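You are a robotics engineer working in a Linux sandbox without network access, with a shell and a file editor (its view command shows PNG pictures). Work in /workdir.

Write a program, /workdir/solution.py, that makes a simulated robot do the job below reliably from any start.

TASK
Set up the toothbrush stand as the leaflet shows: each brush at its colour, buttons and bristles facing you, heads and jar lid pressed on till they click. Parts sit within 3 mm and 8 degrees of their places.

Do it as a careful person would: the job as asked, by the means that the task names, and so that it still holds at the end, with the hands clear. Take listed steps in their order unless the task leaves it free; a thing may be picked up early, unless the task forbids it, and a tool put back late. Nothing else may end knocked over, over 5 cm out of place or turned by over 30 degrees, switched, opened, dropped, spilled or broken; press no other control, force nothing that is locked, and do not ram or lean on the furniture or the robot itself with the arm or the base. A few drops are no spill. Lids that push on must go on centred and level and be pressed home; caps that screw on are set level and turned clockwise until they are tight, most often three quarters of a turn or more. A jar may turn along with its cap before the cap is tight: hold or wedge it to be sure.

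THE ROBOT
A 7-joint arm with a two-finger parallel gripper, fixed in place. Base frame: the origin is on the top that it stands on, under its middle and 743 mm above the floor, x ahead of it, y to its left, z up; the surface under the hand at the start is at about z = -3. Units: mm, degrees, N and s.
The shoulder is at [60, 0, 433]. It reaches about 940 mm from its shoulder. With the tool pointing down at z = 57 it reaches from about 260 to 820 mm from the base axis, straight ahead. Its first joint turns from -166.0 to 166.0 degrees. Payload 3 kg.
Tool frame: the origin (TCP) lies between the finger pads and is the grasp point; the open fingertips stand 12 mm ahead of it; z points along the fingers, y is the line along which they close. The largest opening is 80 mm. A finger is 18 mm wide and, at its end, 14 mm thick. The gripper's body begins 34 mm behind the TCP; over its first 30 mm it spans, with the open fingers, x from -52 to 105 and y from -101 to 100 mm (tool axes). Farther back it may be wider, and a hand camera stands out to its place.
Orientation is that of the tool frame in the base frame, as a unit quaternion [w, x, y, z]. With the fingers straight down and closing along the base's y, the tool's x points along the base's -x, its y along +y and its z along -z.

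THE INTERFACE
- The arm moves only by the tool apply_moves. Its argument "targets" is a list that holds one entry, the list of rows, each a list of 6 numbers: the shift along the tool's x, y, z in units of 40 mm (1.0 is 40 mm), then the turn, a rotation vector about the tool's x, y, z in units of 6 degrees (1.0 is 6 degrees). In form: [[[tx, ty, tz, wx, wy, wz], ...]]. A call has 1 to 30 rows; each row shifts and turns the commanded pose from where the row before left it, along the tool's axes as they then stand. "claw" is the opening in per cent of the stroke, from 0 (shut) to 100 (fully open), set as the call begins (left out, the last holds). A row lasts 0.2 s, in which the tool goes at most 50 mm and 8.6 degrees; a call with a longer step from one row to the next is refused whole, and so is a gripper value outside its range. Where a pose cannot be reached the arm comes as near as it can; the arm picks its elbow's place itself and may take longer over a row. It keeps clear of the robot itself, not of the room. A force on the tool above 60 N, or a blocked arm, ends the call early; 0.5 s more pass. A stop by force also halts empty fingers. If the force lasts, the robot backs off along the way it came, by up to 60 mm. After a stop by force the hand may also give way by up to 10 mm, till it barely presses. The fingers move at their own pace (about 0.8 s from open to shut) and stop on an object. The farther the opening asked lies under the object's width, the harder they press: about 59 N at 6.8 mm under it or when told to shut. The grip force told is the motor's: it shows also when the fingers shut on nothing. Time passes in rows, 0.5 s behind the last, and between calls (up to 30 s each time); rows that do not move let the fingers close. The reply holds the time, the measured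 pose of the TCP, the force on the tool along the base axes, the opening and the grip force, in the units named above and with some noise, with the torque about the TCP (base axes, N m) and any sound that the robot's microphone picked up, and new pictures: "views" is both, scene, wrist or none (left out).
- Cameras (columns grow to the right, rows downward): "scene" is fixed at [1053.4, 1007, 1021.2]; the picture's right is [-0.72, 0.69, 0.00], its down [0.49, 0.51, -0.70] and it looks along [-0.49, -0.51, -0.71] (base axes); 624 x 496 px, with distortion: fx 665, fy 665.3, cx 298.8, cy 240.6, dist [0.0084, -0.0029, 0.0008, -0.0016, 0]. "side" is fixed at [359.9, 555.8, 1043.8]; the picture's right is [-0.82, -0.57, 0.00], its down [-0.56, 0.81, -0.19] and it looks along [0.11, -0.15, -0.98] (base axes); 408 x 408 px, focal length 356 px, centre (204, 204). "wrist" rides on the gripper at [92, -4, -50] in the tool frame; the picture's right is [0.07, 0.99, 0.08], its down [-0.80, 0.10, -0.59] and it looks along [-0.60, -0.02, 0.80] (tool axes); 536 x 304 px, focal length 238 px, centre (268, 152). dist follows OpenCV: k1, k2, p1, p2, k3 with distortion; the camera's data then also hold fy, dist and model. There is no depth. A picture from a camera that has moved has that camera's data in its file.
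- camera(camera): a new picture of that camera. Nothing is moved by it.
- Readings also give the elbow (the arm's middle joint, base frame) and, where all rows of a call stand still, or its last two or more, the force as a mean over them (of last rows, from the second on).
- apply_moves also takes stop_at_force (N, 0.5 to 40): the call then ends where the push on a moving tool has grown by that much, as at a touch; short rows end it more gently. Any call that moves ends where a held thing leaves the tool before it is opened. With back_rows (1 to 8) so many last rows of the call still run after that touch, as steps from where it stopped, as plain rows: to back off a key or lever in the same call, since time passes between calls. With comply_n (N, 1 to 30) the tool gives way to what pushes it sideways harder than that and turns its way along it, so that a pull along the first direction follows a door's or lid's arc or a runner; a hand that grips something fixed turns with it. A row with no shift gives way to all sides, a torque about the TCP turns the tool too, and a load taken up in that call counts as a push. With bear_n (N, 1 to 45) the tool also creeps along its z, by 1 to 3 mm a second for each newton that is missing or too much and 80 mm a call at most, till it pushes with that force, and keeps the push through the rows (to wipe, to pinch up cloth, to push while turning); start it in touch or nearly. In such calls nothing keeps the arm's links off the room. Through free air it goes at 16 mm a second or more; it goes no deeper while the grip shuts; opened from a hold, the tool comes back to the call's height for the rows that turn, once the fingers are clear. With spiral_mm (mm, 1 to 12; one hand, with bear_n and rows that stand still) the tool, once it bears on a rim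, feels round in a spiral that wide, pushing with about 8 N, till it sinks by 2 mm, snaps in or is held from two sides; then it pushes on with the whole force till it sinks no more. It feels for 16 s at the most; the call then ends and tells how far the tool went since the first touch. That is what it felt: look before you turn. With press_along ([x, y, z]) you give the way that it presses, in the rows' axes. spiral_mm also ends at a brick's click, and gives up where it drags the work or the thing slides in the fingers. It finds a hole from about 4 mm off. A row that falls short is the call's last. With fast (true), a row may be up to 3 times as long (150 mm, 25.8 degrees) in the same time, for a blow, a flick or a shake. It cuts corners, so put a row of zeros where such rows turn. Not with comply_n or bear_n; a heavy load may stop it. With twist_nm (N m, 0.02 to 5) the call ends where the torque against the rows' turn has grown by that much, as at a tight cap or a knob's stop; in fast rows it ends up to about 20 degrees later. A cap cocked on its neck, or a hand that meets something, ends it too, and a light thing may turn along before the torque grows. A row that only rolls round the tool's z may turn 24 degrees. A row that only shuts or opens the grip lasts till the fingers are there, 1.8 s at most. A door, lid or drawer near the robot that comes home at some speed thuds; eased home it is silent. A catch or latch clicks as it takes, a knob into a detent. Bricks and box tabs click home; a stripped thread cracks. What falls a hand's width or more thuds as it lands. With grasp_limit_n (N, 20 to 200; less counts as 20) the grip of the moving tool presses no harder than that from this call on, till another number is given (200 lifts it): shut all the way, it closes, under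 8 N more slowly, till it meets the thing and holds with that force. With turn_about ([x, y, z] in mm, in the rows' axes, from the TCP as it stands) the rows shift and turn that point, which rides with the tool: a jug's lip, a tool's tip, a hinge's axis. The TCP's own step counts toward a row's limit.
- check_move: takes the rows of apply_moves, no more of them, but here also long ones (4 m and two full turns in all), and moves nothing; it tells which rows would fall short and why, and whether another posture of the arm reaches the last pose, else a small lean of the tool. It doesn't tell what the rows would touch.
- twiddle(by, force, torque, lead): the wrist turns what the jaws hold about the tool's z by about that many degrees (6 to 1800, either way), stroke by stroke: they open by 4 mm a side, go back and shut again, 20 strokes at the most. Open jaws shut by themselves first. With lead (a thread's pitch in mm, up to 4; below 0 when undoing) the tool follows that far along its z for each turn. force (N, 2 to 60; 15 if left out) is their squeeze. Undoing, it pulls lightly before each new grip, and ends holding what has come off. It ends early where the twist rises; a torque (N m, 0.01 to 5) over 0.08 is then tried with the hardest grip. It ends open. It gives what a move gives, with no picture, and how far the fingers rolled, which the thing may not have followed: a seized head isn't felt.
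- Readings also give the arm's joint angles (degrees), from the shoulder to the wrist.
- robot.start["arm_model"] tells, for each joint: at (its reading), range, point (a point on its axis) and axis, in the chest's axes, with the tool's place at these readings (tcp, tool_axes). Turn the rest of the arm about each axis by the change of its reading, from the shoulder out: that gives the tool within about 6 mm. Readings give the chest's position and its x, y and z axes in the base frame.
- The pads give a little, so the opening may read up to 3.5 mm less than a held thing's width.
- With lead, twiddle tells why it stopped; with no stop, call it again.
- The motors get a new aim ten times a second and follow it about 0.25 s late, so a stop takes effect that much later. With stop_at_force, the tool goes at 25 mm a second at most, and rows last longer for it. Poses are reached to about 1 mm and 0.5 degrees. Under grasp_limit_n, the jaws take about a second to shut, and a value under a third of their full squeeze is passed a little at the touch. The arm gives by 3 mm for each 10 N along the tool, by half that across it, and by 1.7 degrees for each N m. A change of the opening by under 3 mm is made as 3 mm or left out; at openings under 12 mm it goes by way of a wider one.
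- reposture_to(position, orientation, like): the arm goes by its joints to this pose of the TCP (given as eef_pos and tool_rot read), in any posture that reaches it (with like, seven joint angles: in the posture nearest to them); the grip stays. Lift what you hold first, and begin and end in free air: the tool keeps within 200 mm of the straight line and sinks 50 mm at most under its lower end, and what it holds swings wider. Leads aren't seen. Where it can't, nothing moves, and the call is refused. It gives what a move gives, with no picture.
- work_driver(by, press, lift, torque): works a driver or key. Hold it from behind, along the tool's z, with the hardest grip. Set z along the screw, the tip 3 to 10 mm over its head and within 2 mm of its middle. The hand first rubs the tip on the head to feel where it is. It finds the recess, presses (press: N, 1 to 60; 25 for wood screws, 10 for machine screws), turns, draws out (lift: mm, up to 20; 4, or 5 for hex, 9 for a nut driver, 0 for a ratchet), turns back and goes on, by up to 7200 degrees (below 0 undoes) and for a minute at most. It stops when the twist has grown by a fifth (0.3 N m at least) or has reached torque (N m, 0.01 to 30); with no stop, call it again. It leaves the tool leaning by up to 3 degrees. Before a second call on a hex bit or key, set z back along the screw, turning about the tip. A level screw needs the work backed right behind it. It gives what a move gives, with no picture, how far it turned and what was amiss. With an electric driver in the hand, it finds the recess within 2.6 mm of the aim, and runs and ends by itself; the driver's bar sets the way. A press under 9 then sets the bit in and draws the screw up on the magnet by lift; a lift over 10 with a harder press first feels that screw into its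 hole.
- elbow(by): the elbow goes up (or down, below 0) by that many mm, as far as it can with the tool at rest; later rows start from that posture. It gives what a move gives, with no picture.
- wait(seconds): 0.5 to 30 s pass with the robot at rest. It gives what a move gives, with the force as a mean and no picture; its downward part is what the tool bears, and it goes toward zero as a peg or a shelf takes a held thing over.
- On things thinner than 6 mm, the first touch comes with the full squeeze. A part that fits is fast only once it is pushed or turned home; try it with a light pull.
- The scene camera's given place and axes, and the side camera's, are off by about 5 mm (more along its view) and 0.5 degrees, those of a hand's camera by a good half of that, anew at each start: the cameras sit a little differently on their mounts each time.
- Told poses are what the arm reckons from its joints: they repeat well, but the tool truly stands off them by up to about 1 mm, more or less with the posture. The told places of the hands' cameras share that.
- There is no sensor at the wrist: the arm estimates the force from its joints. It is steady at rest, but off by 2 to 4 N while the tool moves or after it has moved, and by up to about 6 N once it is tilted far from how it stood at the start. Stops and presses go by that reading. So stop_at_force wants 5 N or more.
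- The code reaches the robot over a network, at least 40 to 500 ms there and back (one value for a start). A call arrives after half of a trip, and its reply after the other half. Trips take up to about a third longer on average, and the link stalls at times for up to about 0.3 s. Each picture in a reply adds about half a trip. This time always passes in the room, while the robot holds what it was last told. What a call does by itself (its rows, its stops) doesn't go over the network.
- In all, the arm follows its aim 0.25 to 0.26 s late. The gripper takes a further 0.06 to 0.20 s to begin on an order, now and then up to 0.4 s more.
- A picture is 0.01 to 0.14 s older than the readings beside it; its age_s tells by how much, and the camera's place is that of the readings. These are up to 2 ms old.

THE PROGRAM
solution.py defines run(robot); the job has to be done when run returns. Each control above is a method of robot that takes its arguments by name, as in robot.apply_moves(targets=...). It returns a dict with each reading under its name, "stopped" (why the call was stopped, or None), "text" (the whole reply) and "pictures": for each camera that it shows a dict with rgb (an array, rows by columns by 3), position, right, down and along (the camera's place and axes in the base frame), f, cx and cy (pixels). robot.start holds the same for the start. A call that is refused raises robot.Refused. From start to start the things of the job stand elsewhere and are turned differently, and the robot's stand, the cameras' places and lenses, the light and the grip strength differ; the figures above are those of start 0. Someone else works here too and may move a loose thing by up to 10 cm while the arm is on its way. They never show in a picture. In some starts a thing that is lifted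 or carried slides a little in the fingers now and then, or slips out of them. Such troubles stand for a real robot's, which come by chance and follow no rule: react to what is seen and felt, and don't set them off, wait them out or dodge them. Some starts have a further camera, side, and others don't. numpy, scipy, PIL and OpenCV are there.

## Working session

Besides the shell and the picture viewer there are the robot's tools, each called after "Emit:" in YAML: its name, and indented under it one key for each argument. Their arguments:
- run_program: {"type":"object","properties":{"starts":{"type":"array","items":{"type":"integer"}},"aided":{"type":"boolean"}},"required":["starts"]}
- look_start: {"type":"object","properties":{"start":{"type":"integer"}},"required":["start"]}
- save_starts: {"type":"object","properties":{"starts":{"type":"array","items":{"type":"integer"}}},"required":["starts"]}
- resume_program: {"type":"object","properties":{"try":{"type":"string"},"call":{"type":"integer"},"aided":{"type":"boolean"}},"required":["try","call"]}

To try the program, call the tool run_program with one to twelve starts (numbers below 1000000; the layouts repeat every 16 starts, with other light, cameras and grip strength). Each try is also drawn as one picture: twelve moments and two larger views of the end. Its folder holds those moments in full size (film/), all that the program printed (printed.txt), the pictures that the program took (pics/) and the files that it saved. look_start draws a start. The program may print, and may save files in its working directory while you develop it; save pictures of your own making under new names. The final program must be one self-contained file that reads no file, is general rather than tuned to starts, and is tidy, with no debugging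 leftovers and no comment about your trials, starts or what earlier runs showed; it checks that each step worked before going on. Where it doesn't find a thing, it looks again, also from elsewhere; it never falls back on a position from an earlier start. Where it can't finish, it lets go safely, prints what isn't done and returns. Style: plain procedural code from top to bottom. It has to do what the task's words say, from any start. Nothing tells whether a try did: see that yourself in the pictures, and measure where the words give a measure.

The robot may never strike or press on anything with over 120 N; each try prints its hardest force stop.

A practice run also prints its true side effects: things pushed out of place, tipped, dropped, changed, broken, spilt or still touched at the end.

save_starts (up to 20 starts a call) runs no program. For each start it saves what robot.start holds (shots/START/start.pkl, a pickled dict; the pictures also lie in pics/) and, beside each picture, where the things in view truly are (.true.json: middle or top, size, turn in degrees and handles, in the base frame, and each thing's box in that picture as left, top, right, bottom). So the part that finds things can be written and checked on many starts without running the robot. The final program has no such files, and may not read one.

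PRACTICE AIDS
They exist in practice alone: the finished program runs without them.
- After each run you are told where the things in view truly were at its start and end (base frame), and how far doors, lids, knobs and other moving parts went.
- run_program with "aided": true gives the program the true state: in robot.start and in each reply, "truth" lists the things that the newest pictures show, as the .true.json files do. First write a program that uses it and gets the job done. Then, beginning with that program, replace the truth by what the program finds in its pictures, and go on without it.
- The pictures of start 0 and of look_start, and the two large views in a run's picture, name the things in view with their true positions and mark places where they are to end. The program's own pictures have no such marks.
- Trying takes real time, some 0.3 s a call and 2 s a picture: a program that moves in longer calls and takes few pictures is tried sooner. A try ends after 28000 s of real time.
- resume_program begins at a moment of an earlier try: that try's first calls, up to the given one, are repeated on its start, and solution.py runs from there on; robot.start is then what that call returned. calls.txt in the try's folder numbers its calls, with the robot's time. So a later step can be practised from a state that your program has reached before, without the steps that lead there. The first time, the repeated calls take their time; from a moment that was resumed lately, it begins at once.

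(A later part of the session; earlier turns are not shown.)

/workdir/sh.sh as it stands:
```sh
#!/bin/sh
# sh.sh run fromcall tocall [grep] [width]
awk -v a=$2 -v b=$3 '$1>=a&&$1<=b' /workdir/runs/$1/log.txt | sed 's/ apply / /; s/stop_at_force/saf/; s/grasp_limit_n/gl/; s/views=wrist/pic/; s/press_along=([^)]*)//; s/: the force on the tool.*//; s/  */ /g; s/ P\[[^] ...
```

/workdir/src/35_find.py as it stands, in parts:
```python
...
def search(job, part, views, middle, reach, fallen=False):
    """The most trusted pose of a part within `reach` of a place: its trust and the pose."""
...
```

Emit:
run_program:
  starts: [106,107,108,109,110,111,112,113]
  aided: true

```text
start 106: the program ran to its end; ended at 844 s after 357 calls; force stops 0; side effects: none; picture: runs/035_start106/film.png
truly, at the start (base frame, mm): toothbrush stand middle [623.0, 269.0, 11.0], turned 158.0 degrees; white brush rail middle [397.0, 345.0, 9.0], turned 69.0 degrees; red toothbrush handle middle [875.0, -33.0, 73.0], turned -6.0 degrees; red toothbrush head middle [873.0, 77.0, 39.0], turned 128.0 degrees; yellow toothbrush handle middle [827.0, -2.0, 73.0], turned -121.0 degrees; yellow toothbrush head middle [760.0, 148.0, 39.0], turned -180.0 degrees; green toothbrush handle middle [730.0, 61.0, 73.0], turned -25.0 degrees; green toothbrush head middle [904.0, 42.0, 39.0], turned 165.0 degrees; blue toothbrush handle middle [778.0, 30.0, 73.0], turned 22.0 degrees; blue toothbrush head middle [817.0, 72.0, 39.0], turned 145.0 degrees; teal rinsing cup middle [258.0, 357.0, 39.0], turned -35.0 degrees; pink toothpaste tube middle [333.0, 331.0, 57.0], turned 61.0 degrees; orange sand timer middle [284.0, 423.0, 37.0], turned -104.0 degrees; white floss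 pick jar middle [339.0, 388.0, 22.0], turned -97.0 degrees; bamboo jar lid middle [296.0, 480.0, 9.0], turned 123.0 degrees; brush stand leaflet middle [388.0, -43.0, 124.0], turned 153.0 degrees
truly, at the end (base frame, mm): toothbrush stand middle [623.0, 269.0, 11.0], turned 158.0 degrees; white brush rail middle [609.0, 235.0, 17.0], turned 159.0 degrees; red toothbrush handle middle [691.0, 200.0, 81.0], turned 156.0 degrees; red toothbrush head middle [692.0, 202.0, 172.0], turned 158.0 degrees; yellow toothbrush handle middle [636.0, 222.0, 81.0], turned 158.0 degrees; yellow toothbrush head middle [637.0, 224.0, 172.0], turned 159.0 degrees; green toothbrush handle middle [580.0, 244.0, 81.0], turned 157.0 degrees; green toothbrush head middle [581.0, 246.0, 172.0], turned 160.0 degrees; blue toothbrush handle middle [523.0, 265.0, 81.0], turned 157.0 degrees; blue toothbrush head middle [524.0, 267.0, 172.0], turned 159.0 degrees; teal rinsing cup middle [722.0, 265.0, 47.0], turned 33.0 degrees; pink toothpaste tube middle [657.0, 290.0, 65.0], turned 159.0 degrees; orange sand timer middle [606.0, 312.0, 45.0], turned 31.0 degrees; white floss pick jar middle [547.0, 334.0, 30.0], turned -158.0 degrees; bamboo jar lid middle [547.0, 334.0, 53.0], turned 151.0 degrees; rinsing things board middle [331.0, 370.0, -4.0], turned 159.0 degrees
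Setback: the yellow handle is turned by 4 degrees
The stand is set up.
WORST xy,z,yaw,tilt [1.5 0.8 2.  0. ]
calls 357 pics 82 cpu 139

start 107: the program ran to its end; ended at 882 s after 409 calls; force stops 0; side effects: none; picture: runs/035_start107/film.png
truly, at the start (base frame, mm): toothbrush stand middle [483.0, 176.0, 15.0], turned 146.0 degrees; white brush rail middle [371.0, 398.0, 14.0], turned 61.0 degrees; red toothbrush handle middle [805.0, 1.0, 73.0], turned 46.0 degrees; red toothbrush head middle [776.0, 107.0, 41.0], turned 134.0 degrees; yellow toothbrush handle middle [759.0, 31.0, 73.0], turned -57.0 degrees; yellow toothbrush head middle [729.0, 120.0, 41.0], turned 158.0 degrees; green toothbrush handle middle [714.0, 60.0, 73.0], turned 135.0 degrees; green toothbrush head middle [827.0, 49.0, 41.0], turned 133.0 degrees; blue toothbrush handle middle [669.0, 90.0, 73.0], turned 61.0 degrees; blue toothbrush head middle [701.0, 133.0, 41.0], turned 123.0 degrees; teal rinsing cup middle [206.0, 408.0, 41.0], turned -158.0 degrees; pink toothpaste tube middle [277.0, 376.0, 59.0], turned 169.0 degrees; orange sand timer middle [253.0, 504.0, 40.0], turned 138.0 degrees; white floss pick jar middle [289.0, 437.0, 26.0], turned 48.0 degrees; bamboo jar lid middle [316.0, 533.0, 14.0], turned -68.0 degrees; brush stand leaflet middle [366.0, 1.0, 129.0], turned 149.0 degrees
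truly, at the end (base frame, mm): toothbrush stand middle [484.0, 176.0, 15.0], turned 146.0 degrees; white brush rail middle [464.0, 148.0, 21.0], turned 146.0 degrees; red toothbrush handle middle [533.0, 99.0, 80.0], turned 144.0 degrees; red toothbrush head middle [534.0, 100.0, 166.0], turned 145.0 degrees; yellow toothbrush handle middle [486.0, 130.0, 80.0], turned 145.0 degrees; yellow toothbrush head middle [488.0, 132.0, 166.0], turned 146.0 degrees; green toothbrush handle middle [439.0, 160.0, 80.0], turned 146.0 degrees; green toothbrush head middle [440.0, 162.0, 166.0], turned 146.0 degrees; blue toothbrush handle middle [393.0, 193.0, 80.0], turned 146.0 degrees; blue toothbrush head middle [394.0, 195.0, 166.0], turned 147.0 degrees; teal rinsing cup middle [575.0, 153.0, 48.0], turned -92.0 degrees; pink toothpaste tube middle [521.0, 189.0, 66.0], turned 147.0 degrees; orange sand timer middle [476.0, 218.0, 47.0], turned 86.0 degrees; white floss pick jar middle [428.0, 251.0, 33.0], turned 93.0 degrees; bamboo jar lid middle [428.0, 251.0, 54.0], turned 22.0 degrees; brush stand leaflet middle [366.0, 1.0, 129.0], turned 149.0 degrees
Setback: the red handle is turned by 8 degrees
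Setback: the jar slipped out of the fingers
The stand is set up.
WORST xy,z,yaw,tilt [1.4 0.5 2.  0. ]
calls 409 pics 86 cpu 147

start 108: the program ran to its end; ended at 947 s after 409 calls; force stops 0; side effects: none; picture: runs/035_start108/film.png
truly, at the start (base frame, mm): toothbrush stand middle [482.0, 161.0, 17.0], turned 118.0 degrees; white brush rail middle [392.0, 479.0, 16.0], turned 51.0 degrees; red toothbrush handle middle [650.0, -92.0, 75.0], turned 11.0 degrees; red toothbrush head middle [699.0, -80.0, 44.0], turned 121.0 degrees; yellow toothbrush handle middle [678.0, -138.0, 75.0], turned -83.0 degrees; yellow toothbrush head middle [647.0, 51.0, 44.0], turned 128.0 degrees; green toothbrush handle middle [592.0, 1.0, 75.0], turned 137.0 degrees; green toothbrush head middle [733.0, -93.0, 44.0], turned 133.0 degrees; blue toothbrush handle middle [605.0, -70.0, 75.0], turned 42.0 degrees; blue toothbrush head middle [670.0, 3.0, 44.0], turned 142.0 degrees; teal rinsing cup middle [244.0, 518.0, 43.0], turned 176.0 degrees; pink toothpaste tube middle [302.0, 465.0, 61.0], turned -174.0 degrees; orange sand timer middle [312.0, 573.0, 42.0], turned -82.0 degrees; white floss pick jar middle [353.0, 549.0, 28.0], turned 67.0 degrees; bamboo jar lid middle [384.0, 619.0, 16.0], turned -149.0 degrees; blue whale t-shirt middle [251.0, -377.0, 29.0], its own corners (two of the hem, then the upper outer ends) [[273.0, -351.0, 7.0], [247.0, -359.0, 0.0], [157.0, -334.0, 0.0], [326.0, -449.0, 0.0]], the middle of its top edge [222.0, -414.0, 0.0], 21% lying open
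truly, at the end (base frame, mm): toothbrush stand middle [480.0, 161.0, 17.0], turned 118.0 degrees; white brush rail middle [449.0, 145.0, 23.0], turned 118.0 degrees; red toothbrush handle middle [485.0, 69.0, 83.0], turned 119.0 degrees; red toothbrush head middle [487.0, 70.0, 169.0], turned 118.0 degrees; yellow toothbrush handle middle [459.0, 118.0, 83.0], turned 118.0 degrees; yellow toothbrush head middle [461.0, 119.0, 169.0], turned 119.0 degrees; green toothbrush handle middle [433.0, 167.0, 83.0], turned 118.0 degrees; green toothbrush head middle [435.0, 168.0, 169.0], turned 118.0 degrees; blue toothbrush handle middle [406.0, 218.0, 83.0], turned 121.0 degrees; blue toothbrush head middle [408.0, 219.0, 169.0], turned 118.0 degrees; teal rinsing cup middle [549.0, 96.0, 51.0], turned 115.0 degrees; pink toothpaste tube middle [519.0, 154.0, 68.0], turned -62.0 degrees; orange sand timer middle [494.0, 202.0, 49.0], turned -119.0 degrees; white floss pick jar middle [465.0, 253.0, 35.0], turned 116.0 degrees; bamboo jar lid middle [465.0, 253.0, 57.0], turned 59.0 degrees; brush stand leaflet middle [213.0, 169.0, 131.0], turned 127.0 degrees
Setback: the yellow handle slipped out of the fingers
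Setback: the yellow handle slipped out of the fingers
Setback: the jar slipped out of the fingers
The stand is set up.
WORST xy,z,yaw,tilt [1.6 1.1 3.  0. ]
calls 409 pics 95 cpu 175

start 109: the program ran to its end; ended at 862 s after 374 calls; force stops 0; side effects: none; picture: runs/035_start109/film.png
truly, at the start (base frame, mm): toothbrush stand middle [491.0, 291.0, 13.0], turned 103.0 degrees; white brush rail middle [301.0, 506.0, 10.0], turned -83.0 degrees; red toothbrush handle middle [837.0, 132.0, 72.0], turned -98.0 degrees; red toothbrush head middle [724.0, 274.0, 40.0], turned 174.0 degrees; yellow toothbrush handle middle [744.0, 194.0, 72.0], turned 35.0 degrees; yellow toothbrush head middle [766.0, 236.0, 40.0], turned 140.0 degrees; green toothbrush handle middle [790.0, 163.0, 72.0], turned -20.0 degrees; green toothbrush head middle [810.0, 223.0, 40.0], turned 159.0 degrees; blue toothbrush handle middle [697.0, 224.0, 72.0], turned -22.0 degrees; blue toothbrush head middle [881.0, 204.0, 40.0], turned 168.0 degrees; teal rinsing cup middle [182.0, 446.0, 39.0], turned -125.0 degrees; pink toothpaste tube middle [250.0, 457.0, 57.0], turned -12.0 degrees; orange sand timer middle [143.0, 486.0, 37.0], turned -50.0 degrees; white floss pick jar middle [209.0, 524.0, 23.0], turned -65.0 degrees; bamboo jar lid middle [165.0, 590.0, 10.0], turned -169.0 degrees; brush stand leaflet middle [366.0, 74.0, 126.0], turned 144.0 degrees
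truly, at the end (base frame, mm): toothbrush stand middle [492.0, 291.0, 13.0], turned 103.0 degrees; white brush rail middle [457.0, 283.0, 18.0], turned 103.0 degrees; red toothbrush handle middle [473.0, 199.0, 79.0], turned 103.0 degrees; red toothbrush head middle [475.0, 199.0, 168.0], turned 103.0 degrees; yellow toothbrush handle middle [461.0, 255.0, 79.0], turned 103.0 degrees; yellow toothbrush head middle [464.0, 256.0, 168.0], turned 101.0 degrees; green toothbrush handle middle [448.0, 311.0, 79.0], turned 101.0 degrees; green toothbrush head middle [450.0, 312.0, 168.0], turned 106.0 degrees; blue toothbrush handle middle [434.0, 366.0, 79.0], turned 99.0 degrees; blue toothbrush head middle [436.0, 367.0, 168.0], turned 104.0 degrees; teal rinsing cup middle [543.0, 208.0, 47.0], turned -81.0 degrees; pink toothpaste tube middle [528.0, 275.0, 65.0], turned -77.0 degrees; orange sand timer middle [516.0, 328.0, 45.0], turned -100.0 degrees; white floss pick jar middle [501.0, 387.0, 31.0], turned -92.0 degrees; bamboo jar lid middle [501.0, 387.0, 53.0], turned 159.0 degrees; brush stand leaflet middle [366.0, 74.0, 126.0], turned 144.0 degrees
Setback: the red handle slipped out of the fingers
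Setback: the lid slipped out of the fingers
The stand is set up.
WORST xy,z,yaw,tilt [1.4 1.7 4.  0. ] rail [0.3 1.7 0.  0. ] cup [0.9 1.7 0.  0. ] tube [0.3 1.7 0.  0. ] timer [0.1 1.7 0.  0. ] jar [1.2 1.7 0.  0. ]
calls 374 pics 85 cpu 137

start 110: the program ran to its end; ended at 814 s after 353 calls; force stops 0; side effects: none; picture: runs/035_start110/film.png
truly, at the start (base frame, mm): toothbrush stand middle [472.0, 322.0, 13.0], turned 168.0 degrees; white brush rail middle [268.0, 405.0, 12.0], turned 69.0 degrees; red toothbrush handle middle [731.0, 256.0, 71.0], turned -29.0 degrees; red toothbrush head middle [776.0, 310.0, 39.0], turned 162.0 degrees; yellow toothbrush handle middle [839.0, 238.0, 71.0], turned 115.0 degrees; yellow toothbrush head middle [714.0, 330.0, 39.0], turned 152.0 degrees; green toothbrush handle middle [678.0, 265.0, 71.0], turned 122.0 degrees; green toothbrush head middle [752.0, 332.0, 39.0], turned 176.0 degrees; blue toothbrush handle middle [785.0, 247.0, 71.0], turned 166.0 degrees; blue toothbrush head middle [851.0, 319.0, 39.0], turned 177.0 degrees; teal rinsing cup middle [113.0, 420.0, 40.0], turned -2.0 degrees; pink toothpaste tube middle [200.0, 412.0, 57.0], turned 167.0 degrees; orange sand timer middle [153.0, 502.0, 38.0], turned 73.0 degrees; white floss pick jar middle [216.0, 467.0, 24.0], turned 164.0 degrees; bamboo jar lid middle [194.0, 524.0, 12.0], turned 38.0 degrees; brush stand leaflet middle [402.0, 73.0, 127.0], turned 162.0 degrees
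truly, at the end (base frame, mm): toothbrush stand middle [472.0, 322.0, 13.0], turned 168.0 degrees; white brush rail middle [465.0, 288.0, 19.0], turned 168.0 degrees; red toothbrush handle middle [546.0, 267.0, 78.0], turned 169.0 degrees; red toothbrush head middle [546.0, 269.0, 164.0], turned 168.0 degrees; yellow toothbrush handle middle [493.0, 280.0, 78.0], turned 168.0 degrees; yellow toothbrush head middle [493.0, 282.0, 164.0], turned 168.0 degrees; green toothbrush handle middle [437.0, 291.0, 78.0], turned 168.0 degrees; green toothbrush head middle [438.0, 293.0, 164.0], turned 169.0 degrees; blue toothbrush handle middle [382.0, 304.0, 78.0], turned 167.0 degrees; blue toothbrush head middle [382.0, 306.0, 164.0], turned 169.0 degrees; teal rinsing cup middle [565.0, 335.0, 46.0], turned 147.0 degrees; pink toothpaste tube middle [500.0, 347.0, 64.0], turned 168.0 degrees; orange sand timer middle [448.0, 359.0, 45.0], turned 42.0 degrees; white floss pick jar middle [392.0, 371.0, 31.0], turned 12.0 degrees; bamboo jar lid middle [392.0, 371.0, 53.0], turned 96.0 degrees; rinsing things board middle [199.0, 439.0, 0.0], turned 162.0 degrees
The stand is set up.
WORST xy,z,yaw,tilt [1.6 1.2 1.  0. ]
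calls 353 pics 80 cpu 129

start 111: the program ran to its end; ended at 1378 s after 450 calls; force stops 1, the hardest at 78 N; side effects: none; picture: runs/035_start111/film.png
truly, at the start (base frame, mm): toothbrush stand middle [458.0, 236.0, 15.0], turned -180.0 degrees; white brush rail middle [225.0, 338.0, 12.0], turned 108.0 degrees; red toothbrush handle middle [734.0, 238.0, 76.0], turned 35.0 degrees; red toothbrush head middle [843.0, 272.0, 43.0], turned 123.0 degrees; yellow toothbrush handle middle [681.0, 262.0, 76.0], turned 128.0 degrees; yellow toothbrush head middle [777.0, 298.0, 43.0], turned 157.0 degrees; green toothbrush handle middle [787.0, 214.0, 76.0], turned 48.0 degrees; green toothbrush head middle [876.0, 248.0, 43.0], turned 169.0 degrees; blue toothbrush handle middle [839.0, 191.0, 76.0], turned -42.0 degrees; blue toothbrush head middle [701.0, 333.0, 43.0], turned 161.0 degrees; teal rinsing cup middle [102.0, 294.0, 42.0], turned 20.0 degrees; pink toothpaste tube middle [171.0, 273.0, 60.0], turned 15.0 degrees; orange sand timer middle [79.0, 345.0, 40.0], turned -140.0 degrees; white floss pick jar middle [154.0, 355.0, 25.0], turned -8.0 degrees; bamboo jar lid middle [131.0, 427.0, 12.0], turned 119.0 degrees; brush stand leaflet middle [486.0, -50.0, 127.0], turned -170.0 degrees
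truly, at the end (base frame, mm): toothbrush stand middle [457.0, 236.0, 15.0], turned -180.0 degrees; white brush rail middle [457.0, 199.0, 21.0], turned 180.0 degrees; red toothbrush handle middle [546.0, 195.0, 84.0], turned 175.0 degrees; red toothbrush head middle [546.0, 197.0, 175.0], turned 180.0 degrees; yellow toothbrush handle middle [487.0, 196.0, 84.0], turned -179.0 degrees; yellow toothbrush head middle [487.0, 198.0, 175.0], turned 179.0 degrees; green toothbrush handle middle [426.0, 197.0, 84.0], turned -177.0 degrees; green toothbrush head middle [962.0, 278.0, 2.0], turned -79.0 degrees; blue toothbrush handle middle [367.0, 197.0, 84.0], turned -180.0 degrees; blue toothbrush head middle [367.0, 199.0, 175.0], turned 179.0 degrees; teal rinsing cup middle [102.0, 294.0, 42.0], turned 20.0 degrees; pink toothpaste tube middle [171.0, 273.0, 60.0], turned 15.0 degrees; orange sand timer middle [79.0, 345.0, 40.0], turned -140.0 degrees; white floss pick jar middle [154.0, 355.0, 25.0], turned -8.0 degrees; bamboo jar lid middle [131.0, 427.0, 12.0], turned 119.0 degrees; toothbrush board middle [772.0, 253.0, 6.0], turned 156.0 degrees
Setback: the red handle slipped out of the fingers
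Setback: the arm met something on its way
Setback: the red handle slipped out of the fingers
Setback: there is no room to grip the green head
Setback: there is no room to grip the green head
Setback: there is no room to grip the green head
Setback: there is no room to grip the green head
Setback: there is no room to grip the green head
Setback: there is no room to grip the green head
Setback: there is no room to grip the green head
Setback: there is no room to grip the green head
Setback: there is no room to grip the green head
Setback: there is no room to grip the green head
Setback: there is no room to grip the green head
Setback: there is no room to grip the green head
Not fitted: green head, cup, tube, timer, jar, lid
WORST xy,z,yaw,tilt [541.8 146.5 101.   94. ] green head [541.8 146.5 101.   94. ] cup [450.6   7.8   0.    0. ] tube [310.8   7.8  15.    0. ] timer [354.5   7.8   0.    0. ] jar [225.4   7.8   0.    0. ] lid [75.6 35.8  0.   0. ]
calls 450 pics 120 cpu 501

start 112: the program ran to its end; ended at 876 s after 365 calls; force stops 0; side effects: none; picture: runs/035_start112/film.png
truly, at the start (base frame, mm): toothbrush stand middle [432.0, 279.0, 16.0], turned -154.0 degrees; white brush rail middle [206.0, 361.0, 15.0], turned 107.0 degrees; red toothbrush handle middle [677.0, 336.0, 77.0], turned -39.0 degrees; red toothbrush head middle [741.0, 437.0, 44.0], turned -176.0 degrees; yellow toothbrush handle middle [733.0, 349.0, 77.0], turned -162.0 degrees; yellow toothbrush head middle [629.0, 398.0, 44.0], turned -159.0 degrees; green toothbrush handle middle [621.0, 323.0, 77.0], turned -167.0 degrees; green toothbrush head middle [664.0, 391.0, 44.0], turned 170.0 degrees; blue toothbrush handle middle [789.0, 362.0, 77.0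], turned 23.0 degrees; blue toothbrush head middle [721.0, 412.0, 44.0], turned -150.0 degrees; teal rinsing cup middle [62.0, 278.0, 44.0], turned -170.0 degrees; pink toothpaste tube middle [156.0, 282.0, 62.0], turned 40.0 degrees; orange sand timer middle [24.0, 339.0, 42.0], turned -50.0 degrees; white floss pick jar middle [97.0, 353.0, 27.0], turned 113.0 degrees; bamboo jar lid middle [54.0, 435.0, 15.0], turned 66.0 degrees; brush stand leaflet middle [382.0, 46.0, 129.0], turned -171.0 degrees
truly, at the end (base frame, mm): toothbrush stand middle [432.0, 279.0, 16.0], turned -154.0 degrees; white brush rail middle [448.0, 246.0, 22.0], turned -154.0 degrees; red toothbrush handle middle [529.0, 284.0, 85.0], turned -156.0 degrees; red toothbrush head middle [528.0, 286.0, 176.0], turned -153.0 degrees; yellow toothbrush handle middle [475.0, 257.0, 85.0], turned -155.0 degrees; yellow toothbrush head middle [474.0, 258.0, 176.0], turned -154.0 degrees; green toothbrush handle middle [423.0, 231.0, 85.0], turned -153.0 degrees; green toothbrush head middle [422.0, 233.0, 176.0], turned -153.0 degrees; blue toothbrush handle middle [368.0, 204.0, 85.0], turned -156.0 degrees; blue toothbrush head middle [367.0, 206.0, 177.0], turned -153.0 degrees; teal rinsing cup middle [501.0, 350.0, 52.0], turned -153.0 degrees; pink toothpaste tube middle [439.0, 318.0, 70.0], turned -153.0 degrees; orange sand timer middle [388.0, 294.0, 50.0], turned 106.0 degrees; white floss pick jar middle [332.0, 266.0, 35.0], turned -40.0 degrees; bamboo jar lid middle [332.0, 266.0, 58.0], turned -128.0 degrees; brush stand leaflet middle [382.0, 46.0, 129.0], turned -171.0 degrees
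The stand is set up.
WORST xy,z,yaw,tilt [1.7 1.4 2.  0. ]
calls 365 pics 80 cpu 144

start 113: the program ran to its end; ended at 780 s after 350 calls; force stops 0; side effects: none; picture: runs/035_start113/film.png
truly, at the start (base frame, mm): toothbrush stand middle [398.0, 458.0, 11.0], turned -163.0 degrees; white brush rail middle [134.0, 428.0, 10.0], turned 83.0 degrees; red toothbrush handle middle [771.0, 418.0, 70.0], turned 87.0 degrees; red toothbrush head middle [649.0, 449.0, 38.0], turned -144.0 degrees; yellow toothbrush handle middle [660.0, 403.0, 70.0], turned 45.0 degrees; yellow toothbrush head middle [744.0, 515.0, 38.0], turned -147.0 degrees; green toothbrush handle middle [602.0, 365.0, 70.0], turned 15.0 degrees; green toothbrush head middle [609.0, 450.0, 38.0], turned -125.0 degrees; blue toothbrush handle middle [715.0, 410.0, 70.0], turned 117.0 degrees; blue toothbrush head middle [694.0, 494.0, 38.0], turned -173.0 degrees; teal rinsing cup middle [3.0, 381.0, 38.0], turned 62.0 degrees; pink toothpaste tube middle [66.0, 375.0, 56.0], turned 131.0 degrees; orange sand timer middle [8.0, 469.0, 36.0], turned -81.0 degrees; white floss pick jar middle [71.0, 468.0, 22.0], turned -12.0 degrees; bamboo jar lid middle [33.0, 525.0, 10.0], turned 71.0 degrees; brush stand leaflet middle [473.0, 136.0, 125.0], turned 174.0 degrees
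truly, at the end (base frame, mm): toothbrush stand middle [398.0, 458.0, 11.0], turned -163.0 degrees; white brush rail middle [408.0, 424.0, 17.0], turned -163.0 degrees; red toothbrush handle middle [492.0, 448.0, 78.0], turned -161.0 degrees; red toothbrush head middle [491.0, 450.0, 166.0], turned -161.0 degrees; yellow toothbrush handle middle [437.0, 430.0, 78.0], turned -163.0 degrees; yellow toothbrush head middle [436.0, 432.0, 166.0], turned -162.0 degrees; green toothbrush handle middle [381.0, 414.0, 78.0], turned -163.0 degrees; green toothbrush head middle [380.0, 416.0, 166.0], turned -165.0 degrees; blue toothbrush handle middle [326.0, 397.0, 78.0], turned -163.0 degrees; blue toothbrush head middle [326.0, 399.0, 166.0], turned -164.0 degrees; teal rinsing cup middle [475.0, 515.0, 45.0], turned 80.0 degrees; pink toothpaste tube middle [411.0, 495.0, 63.0], turned -163.0 degrees; orange sand timer middle [359.0, 479.0, 44.0], turned 7.0 degrees; white floss pick jar middle [301.0, 461.0, 29.0], turned 105.0 degrees; bamboo jar lid middle [301.0, 461.0, 52.0], turned 118.0 degrees; rinsing things board middle [63.0, 429.0, -3.0], turned 169.0 degrees
The stand is set up.
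WORST xy,z,yaw,tilt [1.6 0.8 2.  0. ]
calls 350 pics 76 cpu 116
```

```bash
cd /workdir && grep -n '!!' runs/035_start111/log.txt | head -8 | cut -c1-140; cut -c1-420 runs/035_start111/texts.txt | grep -i stop | head -5
```

```text
140:  58   !! Trouble('the red handle slipped out of the fingers')
410: 177   !! Trouble('the arm met something on its way')
510: 231   !! Trouble('the red handle slipped out of the fingers')
718: 333   !! Trouble('there is no room to grip the green head')
742: 344   !! Trouble('there is no room to grip the green head')
766: 355   !! Trouble('there is no room to grip the green head')
789: 365   !! Trouble('there is no room to grip the green head')
812: 375   !! Trouble('there is no room to grip the green head')
stopped in row 1: the held thing left the tool; the commanded pose is now the measured one
stops so far: 1, the hardest at 78 N
stopped in row 26: the force on the tool passed its limit at 78 N (the readings are from after the stop); the commanded pose is now the measured one
stops so far: 1, the hardest at 78 N
stopped in row 5: the held thing left the tool; the commanded pose is now the measured one
```

View /workdir/runs/035_start111/film.png

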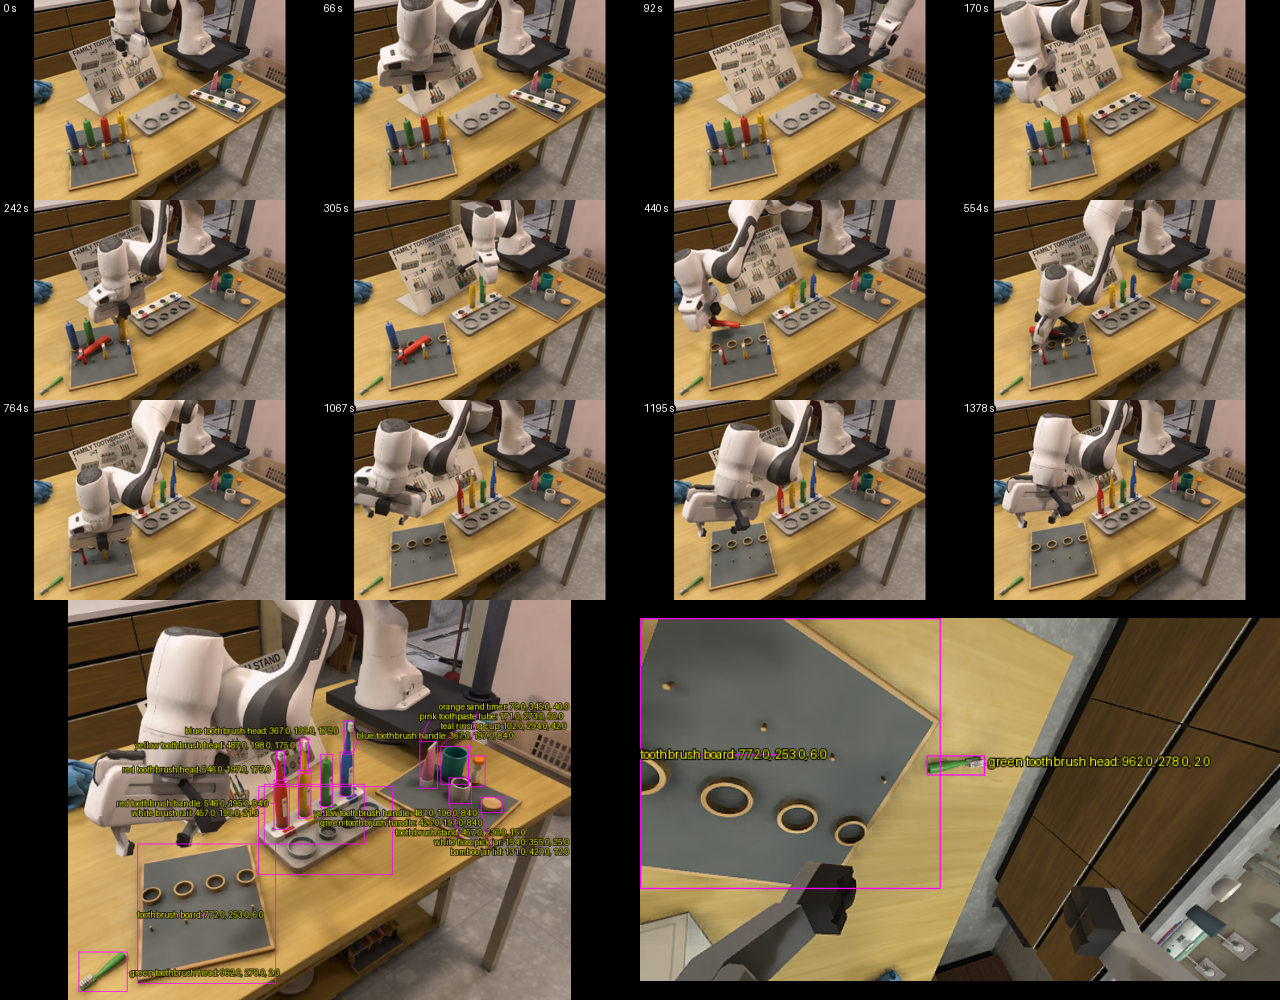

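```bash
cd /workdir && ./sh.sh 035_start111 52 58 '\. |pick|put' 130; echo ...; ./sh.sh 035_start111 163 232 '\. |plan|pick_up|put_|!!|back_off|lower|search red' 150
```

```text
 52 . n10 claw=57.31 p[735.2 236.7 176.3] F[ 0. -2. -0.5] gap46.1 g0 
 53 . n1 pic p[735.3 236.7 176.6] F[ 0.1 -2. -0.4] gap46.1 g0 q[ -4 53 31 83 -31 52 -159] =v19
 54 . n2 p[733.6 237.2 163.4] F[ 1. -1.8 0.8] gap46.1 g0 
 55 . n14 saf=7 p[733.6 237.5 115.4] F[ 0.8 -1.6 1.5] gap46.1 g0 
 56 . n3 claw=0.00 gl=200 p[733.6 237.6 115.3] F[ 0.6 -1.3 1.7] gap23.3 g46 
 57 . n1 p[733.6 237.5 115.3] F[ 0.7 -1.3 1.7] gap23.3 g46 
 58 . n5 p[733.8 237.3 146.7] F[ 0.4 -1.9 0.4] gap12.5 g0 
...
 163 . elbow n0 by=100 p[849.4 8.5 236.6] F[ 0.3 -1.4 -0.1] gap79.9 g0 
 164 . n17  p[789.9 105.7 251.4] F[ 0. -1.3 1.5] gap79.9 g0 
 165 . n1 pic p[790. 105.8 251.5] F[ 0.3 -1.3 1.1] gap79.9 g0 q[ 17 55 -9 59 -7 77 -27] =v40
 166 . n20  p[835.4 169.4 240.2] F[ 0.2 -1.8 1. ] gap79.9 g0 
 167 . n1 pic p[835.3 169.3 240. ] F[ 1. -1.9 1.1] gap79.9 g0 q[ 23 65 -22 47 20 72 110] =v41
 168 . n5  p[770. 140.4 212.5] F[ 0.8 -2.6 0.7] gap79.9 g0 
 169 . n1 pic p[770.1 140.2 212.4] F[ 0.8 -2.6 0.6] gap79.9 g0 q[ 22 45 -17 88 38 48 88] =v42
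 169 plan red handle P[817.0 92.0 17.3 y-34.3 t90.9]
 169 /plan -> (aside red handle P[-7.9 -0.0 73.3 y0.2 t97.5] P[816.0 -24.0 -5.6 y60.0 t0.0]) TRUE[770 146 -3 y-135 t91]
 169 pick_up red handle P[-7.9 -0.0 73.3 y0.2 t97.5] v42 P[817.0 92.0 17.3 y-34.3 t90.9]
 170 . n11 claw=48.03 p[768.9 147. 61.1] F[ 0.4 -1. 1.3] gap38.4 g0 
 171 . n1 pic p[768.5 147. 60.6] F[ 0.5 -1. 1.2] gap38.4 g0 q[ 28 64 -18 79 15 36 56] =v43
 172 . n2 p[768.2 146.7 48.7] F[-1.4 -0.1 1. ] gap38.4 g0 
 173 . n14 saf=7 p[767.6 146.8 21.7] F[ 0.2 -2.1 -0.4] gap38.4 g0 
 174 . n3 claw=0.00 gl=200 p[767.7 146.9 21.9] F[ 0.4 -2.1 0.4] gap24.5 g46 
 175 . n1 p[767.7 146.9 21.9] F[ 0. -1.3 -0.2] gap24.5 g46 
 176 . n5 p[767.3 147.2 51.7] F[ 0.5 -0.9 -1.6] gap24.5 g46 
 176 /pick_up -> None TRUE[769 145 27 y-135 t91]
 176 put_down P[816.0 -24.0 -5.6 y60.0 t0.0]
 177 . n30 p[817.6 -31.6 251.7] F[-1. -4.3 -5.8] gap24.5 g46 stopped in row 26
 177 !! Trouble('the arm met something on its way')
 177 back_off 
 178 . n3 p[819.2 -29.5 253.5] F[ 2.9 -4.9 -0.1] gap24.5 g47 
 179 . n4 p[819.3 -29.5 268.6] F[ 3. -2.7 -2.7] gap24.5 g46 
 179 put_down P[816.6 92.1 17.4 y-17.1 t90.4]
 180 . n21 p[767.7 146.1 57.4] F[-0.3 -2.5 -1.3] gap24.5 g46 
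 181 . n1 pic p[767.7 146.6 57.7] F[ 0.2 -1.8 -0.7] gap24.5 g45 q[ 26 64 -17 79 14 36 58] =v44
 181 lower P[816.6 92.1 17.4 y-17.1 t90.4] 11
 182 . n2 p[767.6 148.1 57.6] F[-0.4 -2.1 -0.2] gap24.5 g46 
 183 . n9 saf=6 p[768.3 147.8 36.2] F[ 0.5 -1.2 -1.3] gap24.5 g46 
 184 . n2 saf=6 p[767.1 147.5 35.5] F[-0.1 -1.7 -1.1] gap24.5 g46 
 185 . n2 saf=6 p[767.4 148.3 35.9] F[ 0.2 -2.2 -2.2] gap24.5 g46 
 186 . n20 saf=6 p[767.8 148.2 21.7] F[1.7 0.7 0.9] gap24.5 g46 stopped in row 12
 186 /lower -> -0.19
 187 . n3 claw=48.20 p[767.8 148.2 21.6] F[1.6 0.4 1.4] gap38.4 g0 
 188 . n5 p[767.9 147.6 60.5] F[-0.1 -1.4 -0.4] gap38.4 g0 
 188 /put_down -> None
 189 . n13 p[768.5 149. 235.2] F[ 0.9 -0.4 -0.1] gap38.4 g0 
 189 /back_off -> None
 189 take_stock [816. -24. -5.6]
 190 . n30  p[831.5 -87.9 215.8] F[ 0.6 -2.6 -0.1] gap79.9 g0 
 191 . n2  p[ 836.9 -110.4 212.3] F[-0.8 -2.2 0.5] gap79.9 g0 
 192 . n1 pic p[ 837. -110.4 212.8] F[-0.8 -2.3 0.4] gap79.9 g0 q[ -25 57 22 68 -9 50 -147] =v45
 193 . n20  p[803.6 -24.3 230.3] F[ 0.5 -2.1 -0.3] gap79.9 g0 
 194 . n1 pic p[803.7 -24.2 230.4] F[ 0.5 -2.3 -0.3] gap79.9 g0 q[ 1 65 -4 43 1 87 -10] =v46
 195 . n17  p[847.4 50.4 215.7] F[ 0.6 -1.8 0.2] gap79.9 g0 
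 196 . n1 pic p[847.4 50.2 215.4] F[-0.9 -1. -0.2] gap79.9 g0 q[ 14 65 -19 50 17 68 110] =v47
 197 . n7  p[770.2 140.6 213.9] F[ 1.8 -2.4 -0.2] gap79.9 g0 
 198 . n1 pic p[770.3 140.5 213.7] F[ 1.9 -2.4 -0.1] gap79.9 g0 q[ 17 43 -9 91 32 42 100] =v48
 198 plan red handle P[816.3 92.7 18.1 y-29.6 t90.9]
 198 /plan -> (aside red handle P[-7.7 -0.0 74.3 y0.3 t105.0] P[816.0 48.0 -5.6 y-60.0 t0.0]) TRUE[770 147 -3 y-136 t91]
 198 pick_up red handle P[-7.7 -0.0 74.3 y0.3 t105.0] v48 P[816.3 92.7 18.1 y-29.6 t90.9]
 199 . n12 claw=48.04 p[766.7 149.8 61.6] F[ 0.7 -0.1 0.9] gap38.6 g0 
 200 . n1 pic p[766.6 149.6 61.2] F[ 0.5 -0.4 0.6] gap38.6 g0 q[ 28 63 -17 83 1 30 69] =v49
 201 . n2 p[767.6 148.8 48.7] F[ 0.1 -0.1 0.8] gap38.6 g0 
 202 . n15 saf=7 p[767.6 149.1 22. ] F[ 0.7 -1.1 0.6] gap38.6 g0 
 203 . n3 claw=0.00 gl=200 p[767.4 149. 21.8] F[ 0.9 -1.5 1. ] gap24.5 g46 
 204 . n1 p[767.4 149. 21.8] F[ 0.3 -1.1 1.1] gap24.5 g46 
 205 . n5 p[767.5 148.7 52.7] F[0.2 0.8 0.6] gap24.5 g46 
 205 /pick_up -> None TRUE[770 146 28 y-136 t91]
 205 put_down P[816.0 48.0 -5.6 y-60.0 t0.0]
 206 . n28 p[813.6 52.7 104.7] F[ 2.6 1.6 -0.3] gap24.5 g46 
 207 . n1 pic p[813.7 52.3 105.1] F[2.4 2.2 0. ] gap24.5 g46 q[ 37 76 -33 70 -59 53 -46] =v50
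 207 lower P[816.0 48.0 -5.6 y-60.0 t0.0] 11
 208 . n2 p[813.7 52.3 105.1] F[2.4 2.1 0. ] gap24.5 g46 
 209 . n9 saf=6 p[813.5 52. 82.7] F[ 1.4 1.9 -0.4] gap24.5 g46 
 210 . n20 saf=6 p[814.1 52.2 70.3] F[1.6 1.5 1.5] gap24.5 g46 stopped in row 12
 210 /lower -> 1.41
 211 . n3 claw=58.14 p[814.2 52.2 70.3] F[1.8 1.5 1.3] gap46.6 g0 
 212 . n10 p[812.7 51.2 167.7] F[1.8 2.6 0.8] gap46.6 g0 
 212 /put_down -> None
 212 take_stock [816. 48. -5.6]
 213 . elbow n0 by=100 p[813.4 50.9 168.3] F[2.4 2.2 0.2] gap46.6 g0 
 214 . n13  p[846.3 -35.5 212.3] F[ 0. -1.8 -0.6] gap79.9 g0 
 215 . n1 pic p[846.2 -36. 211.9] F[ 0.6 -3.1 -0.4] gap79.9 g0 q[ -24 60 31 67 -19 52 -143] =v51
 216 . elbow n0 by=100 p[846.3 -35.3 211.9] F[-0.1 -0.8 0.7] gap79.9 g0 
 217 . n17  p[792.5 64.2 228.6] F[ 0.5 -0.9 0.6] gap79.9 g0 
 218 . n1 pic p[792.6 64. 228.7] F[ 0.3 -1.3 0.5] gap79.9 g0 q[ 23 59 -25 61 8 75 -33] =v52
 219 . elbow n0 by=100 p[792.7 64.1 229.1] F[-0.1 -1.7 1.7] gap79.9 g0 
 220 . n20  p[840.3 126.1 216.1] F[ 0.3 -1.1 -0.9] gap79.9 g0 
 221 . n1 pic p[840.3 125.9 216. ] F[-0.4 -1.1 -0.6] gap79.9 g0 q[ 23 67 -28 48 26 70 108] =v53
 222 . elbow n0 by=100 p[840.2 126. 216.2] F[ 0. 0.5 -0.3] gap79.9 g0 
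 223 . n17  p[799.2 40.2 212. ] F[ 0.6 -1.5 0.4] gap79.9 g0 
 224 . n1 pic p[799.3 40.5 212.1] F[ 1.2 -2. 0.3] gap79.9 g0 q[ 3 52 1 71 -3 61 -25] =v54
 224 plan red handle P[815.9 47.6 -5.6 y-39.5 t0.5] -> (fit red handle T[-0.0 0.0 110.5 s50.0 l0.0] P[547.0 194.7 11.2 y179.9 t0.0]) TRUE[817 49 -5 y-
 224 pick_up red handle T[-0.0 0.0 110.5 s50.0 l0.0] v54 P[815.9 47.6 -5.6 y-39.5 t0.5]
 225 . n20 claw=57.31 p[816.9 48.2 166.4] F[ 0.6 -1.3 0.8] gap46.1 g0 
 226 . n1 pic p[816.8 48.5 166.5] F[ 0.6 -0.7 0.5] gap46.1 g0 q[ -14 62 27 67 -29 58 -174] =v55
 227 . n2 p[817. 48.3 153.3] F[-1.9 -1.5 1.3] gap46.1 g0 
 228 . n14 saf=7 p[816.3 48.6 104.7] F[ 0.8 -0.3 0. ] gap46.1 g0 
 229 . n3 claw=0.00 gl=200 p[816.3 48.6 104.9] F[0.9 0. 0.1] gap22.8 g46 
 230 . n1 p[816.3 48.6 104.9] F[1. 0. 0.1] gap22.8 g46 
 231 . n5 p[817.2 48.1 134.1] F[-1. -0.7 -0.2] gap3.6 g46 stopped in row 5: the held thing left the tool 
 231 !! Trouble('the red handle slipped out of the fingers')
 231 back_off 
 232 . n3 p[817.2 48.1 133.7] F[ 0. -1.8 1. ] gap3.8 g46 
```

```bash
cd /workdir && grep -A14 -B14 "passed its limit" runs/035_start111/texts.txt | grep -E "eef|tool_rot|joint|elbow|stopped|torque" | cut -c1-150; cat > /tmp/t5.py <<'EOF'
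import glob,re,collections
pk=collections.Counter(); sl=collections.Counter(); W=[]
for f in sorted(glob.glob('/workdir/runs/*/log.txt')):
    try:
        if 'DROP' in open(f.replace('log.txt','printed.txt')).read(): continue
    except: continue
    L=open(f).read().split('\n'); last=0
    for i,l in enumerate(L):
        m=re.search(r' pick_up (?:(?:red|green|blue|yellow) )?(\w+)',l)
        if m: pk[m[1]]+=1; ph='lift'
        if '/pick_up' in l: ph='carry'
        if ' lower ' in l: ph='lower'
        m=re.search(r"(\w+) slipped out",l)
        if m and i>last+4: sl[m[1]]+=1; W.append((f.split('/')[-2].replace('start',''),m[1],ph))
        if m: last=i
print({k:(sl[k],pk[k]) for k in pk}); print(W)
EOF
python /tmp/t5.py; grep -l "met something on its way" runs/*/printed.txt
```

```text
eef_pos: [817.6, -31.6, 251.7]
tool_rot: [-0.342, 0.707, 0.366, 0.499]
torque: [0.49, 0.29, 0.33]
joint angles: [-20.6, 51.4, 8.1, 82.5, 82.4, 65.9, 56.1]
elbow: [342.9, -93.9, 566.0]
joints allow a turn about the tool's z of: [60.0, -260.0]
stopped in row 26: the force on the tool passed its limit at 78 N (the readings are from after the stop); the commanded pose is now the measured one
eef_pos: [817.2, 48.1, 134.1]
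tool_rot: [0.002, 0.996, 0.092, -0.001]
torque: [0.02, -0.1, 0.04]
joint angles: [-13.0, 65.1, 26.2, 65.4, -29.2, 55.7, -174.3]
elbow: [378.1, -36.1, 499.1]
joints allow a turn about the tool's z of: [320.0, -40.0]
{'rail': (0, 46), 'handle': (10, 270), 'head': (1, 167), 'cup': (0, 39), 'tube': (1, 40), 'timer': (0, 39), 'jar': (6, 52), 'lid': (4, 50)}
[('012_12', 'handle', 'carry'), ('012_8', 'jar', 'carry'), ('012_8', 'lid', 'carry'), ('014_6', 'lid', 'carry'), ('019_52', 'lid', 'carry'), ('019_56', 'handle', 'carry'), ('019_61', 'jar', 'carry'), ('019_61', 'jar', 'carry'), ('019_63', 'handle', 'carry'), ('021_71', 'handle', 'carry'), ('021_71', 'head', 'carry'), ('021_71', 'tube', 'carry'), ('030_75', 'jar', 'lift'), ('033_102', 'handle', 'lift'), ('035_107', 'jar', 'carry'), ('035_108', 'handle', 'carry'), ('035_108', 'handle', 'carry'), ('035_108', 'jar', 'carry'), ('035_109', 'handle', 'carry'), ('035_109', 'lid', 'carry'), ('035_111', 'handle', 'lift'), ('035_111', 'handle', 'lift')]
runs/016_start32/printed.txt
runs/035_start111/printed.txt
```

```bash
cd /workdir && ls && wc -l src/* && cat mk.sh && ls runs | tail -5
```

```text
__pycache__
dev
lg.sh
mk.sh
pics
runs
sh.sh
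shots
solution.py
src
start0
tr.py
v
   279 src/10_shapes.py
   270 src/20_arm.py
   268 src/30_vision.py
   271 src/35_find.py
   313 src/40_survey.py
   289 src/45_plan.py
   314 src/50_handling.py
    79 src/60_main.py
  2083 total
#!/bin/sh
cd /workdir; cat src/[1-9]*.py $1 $2 > solution.py; python -m py_compile solution.py && wc -l solution.py
035_start109
035_start110
035_start111
035_start112
035_start113
```

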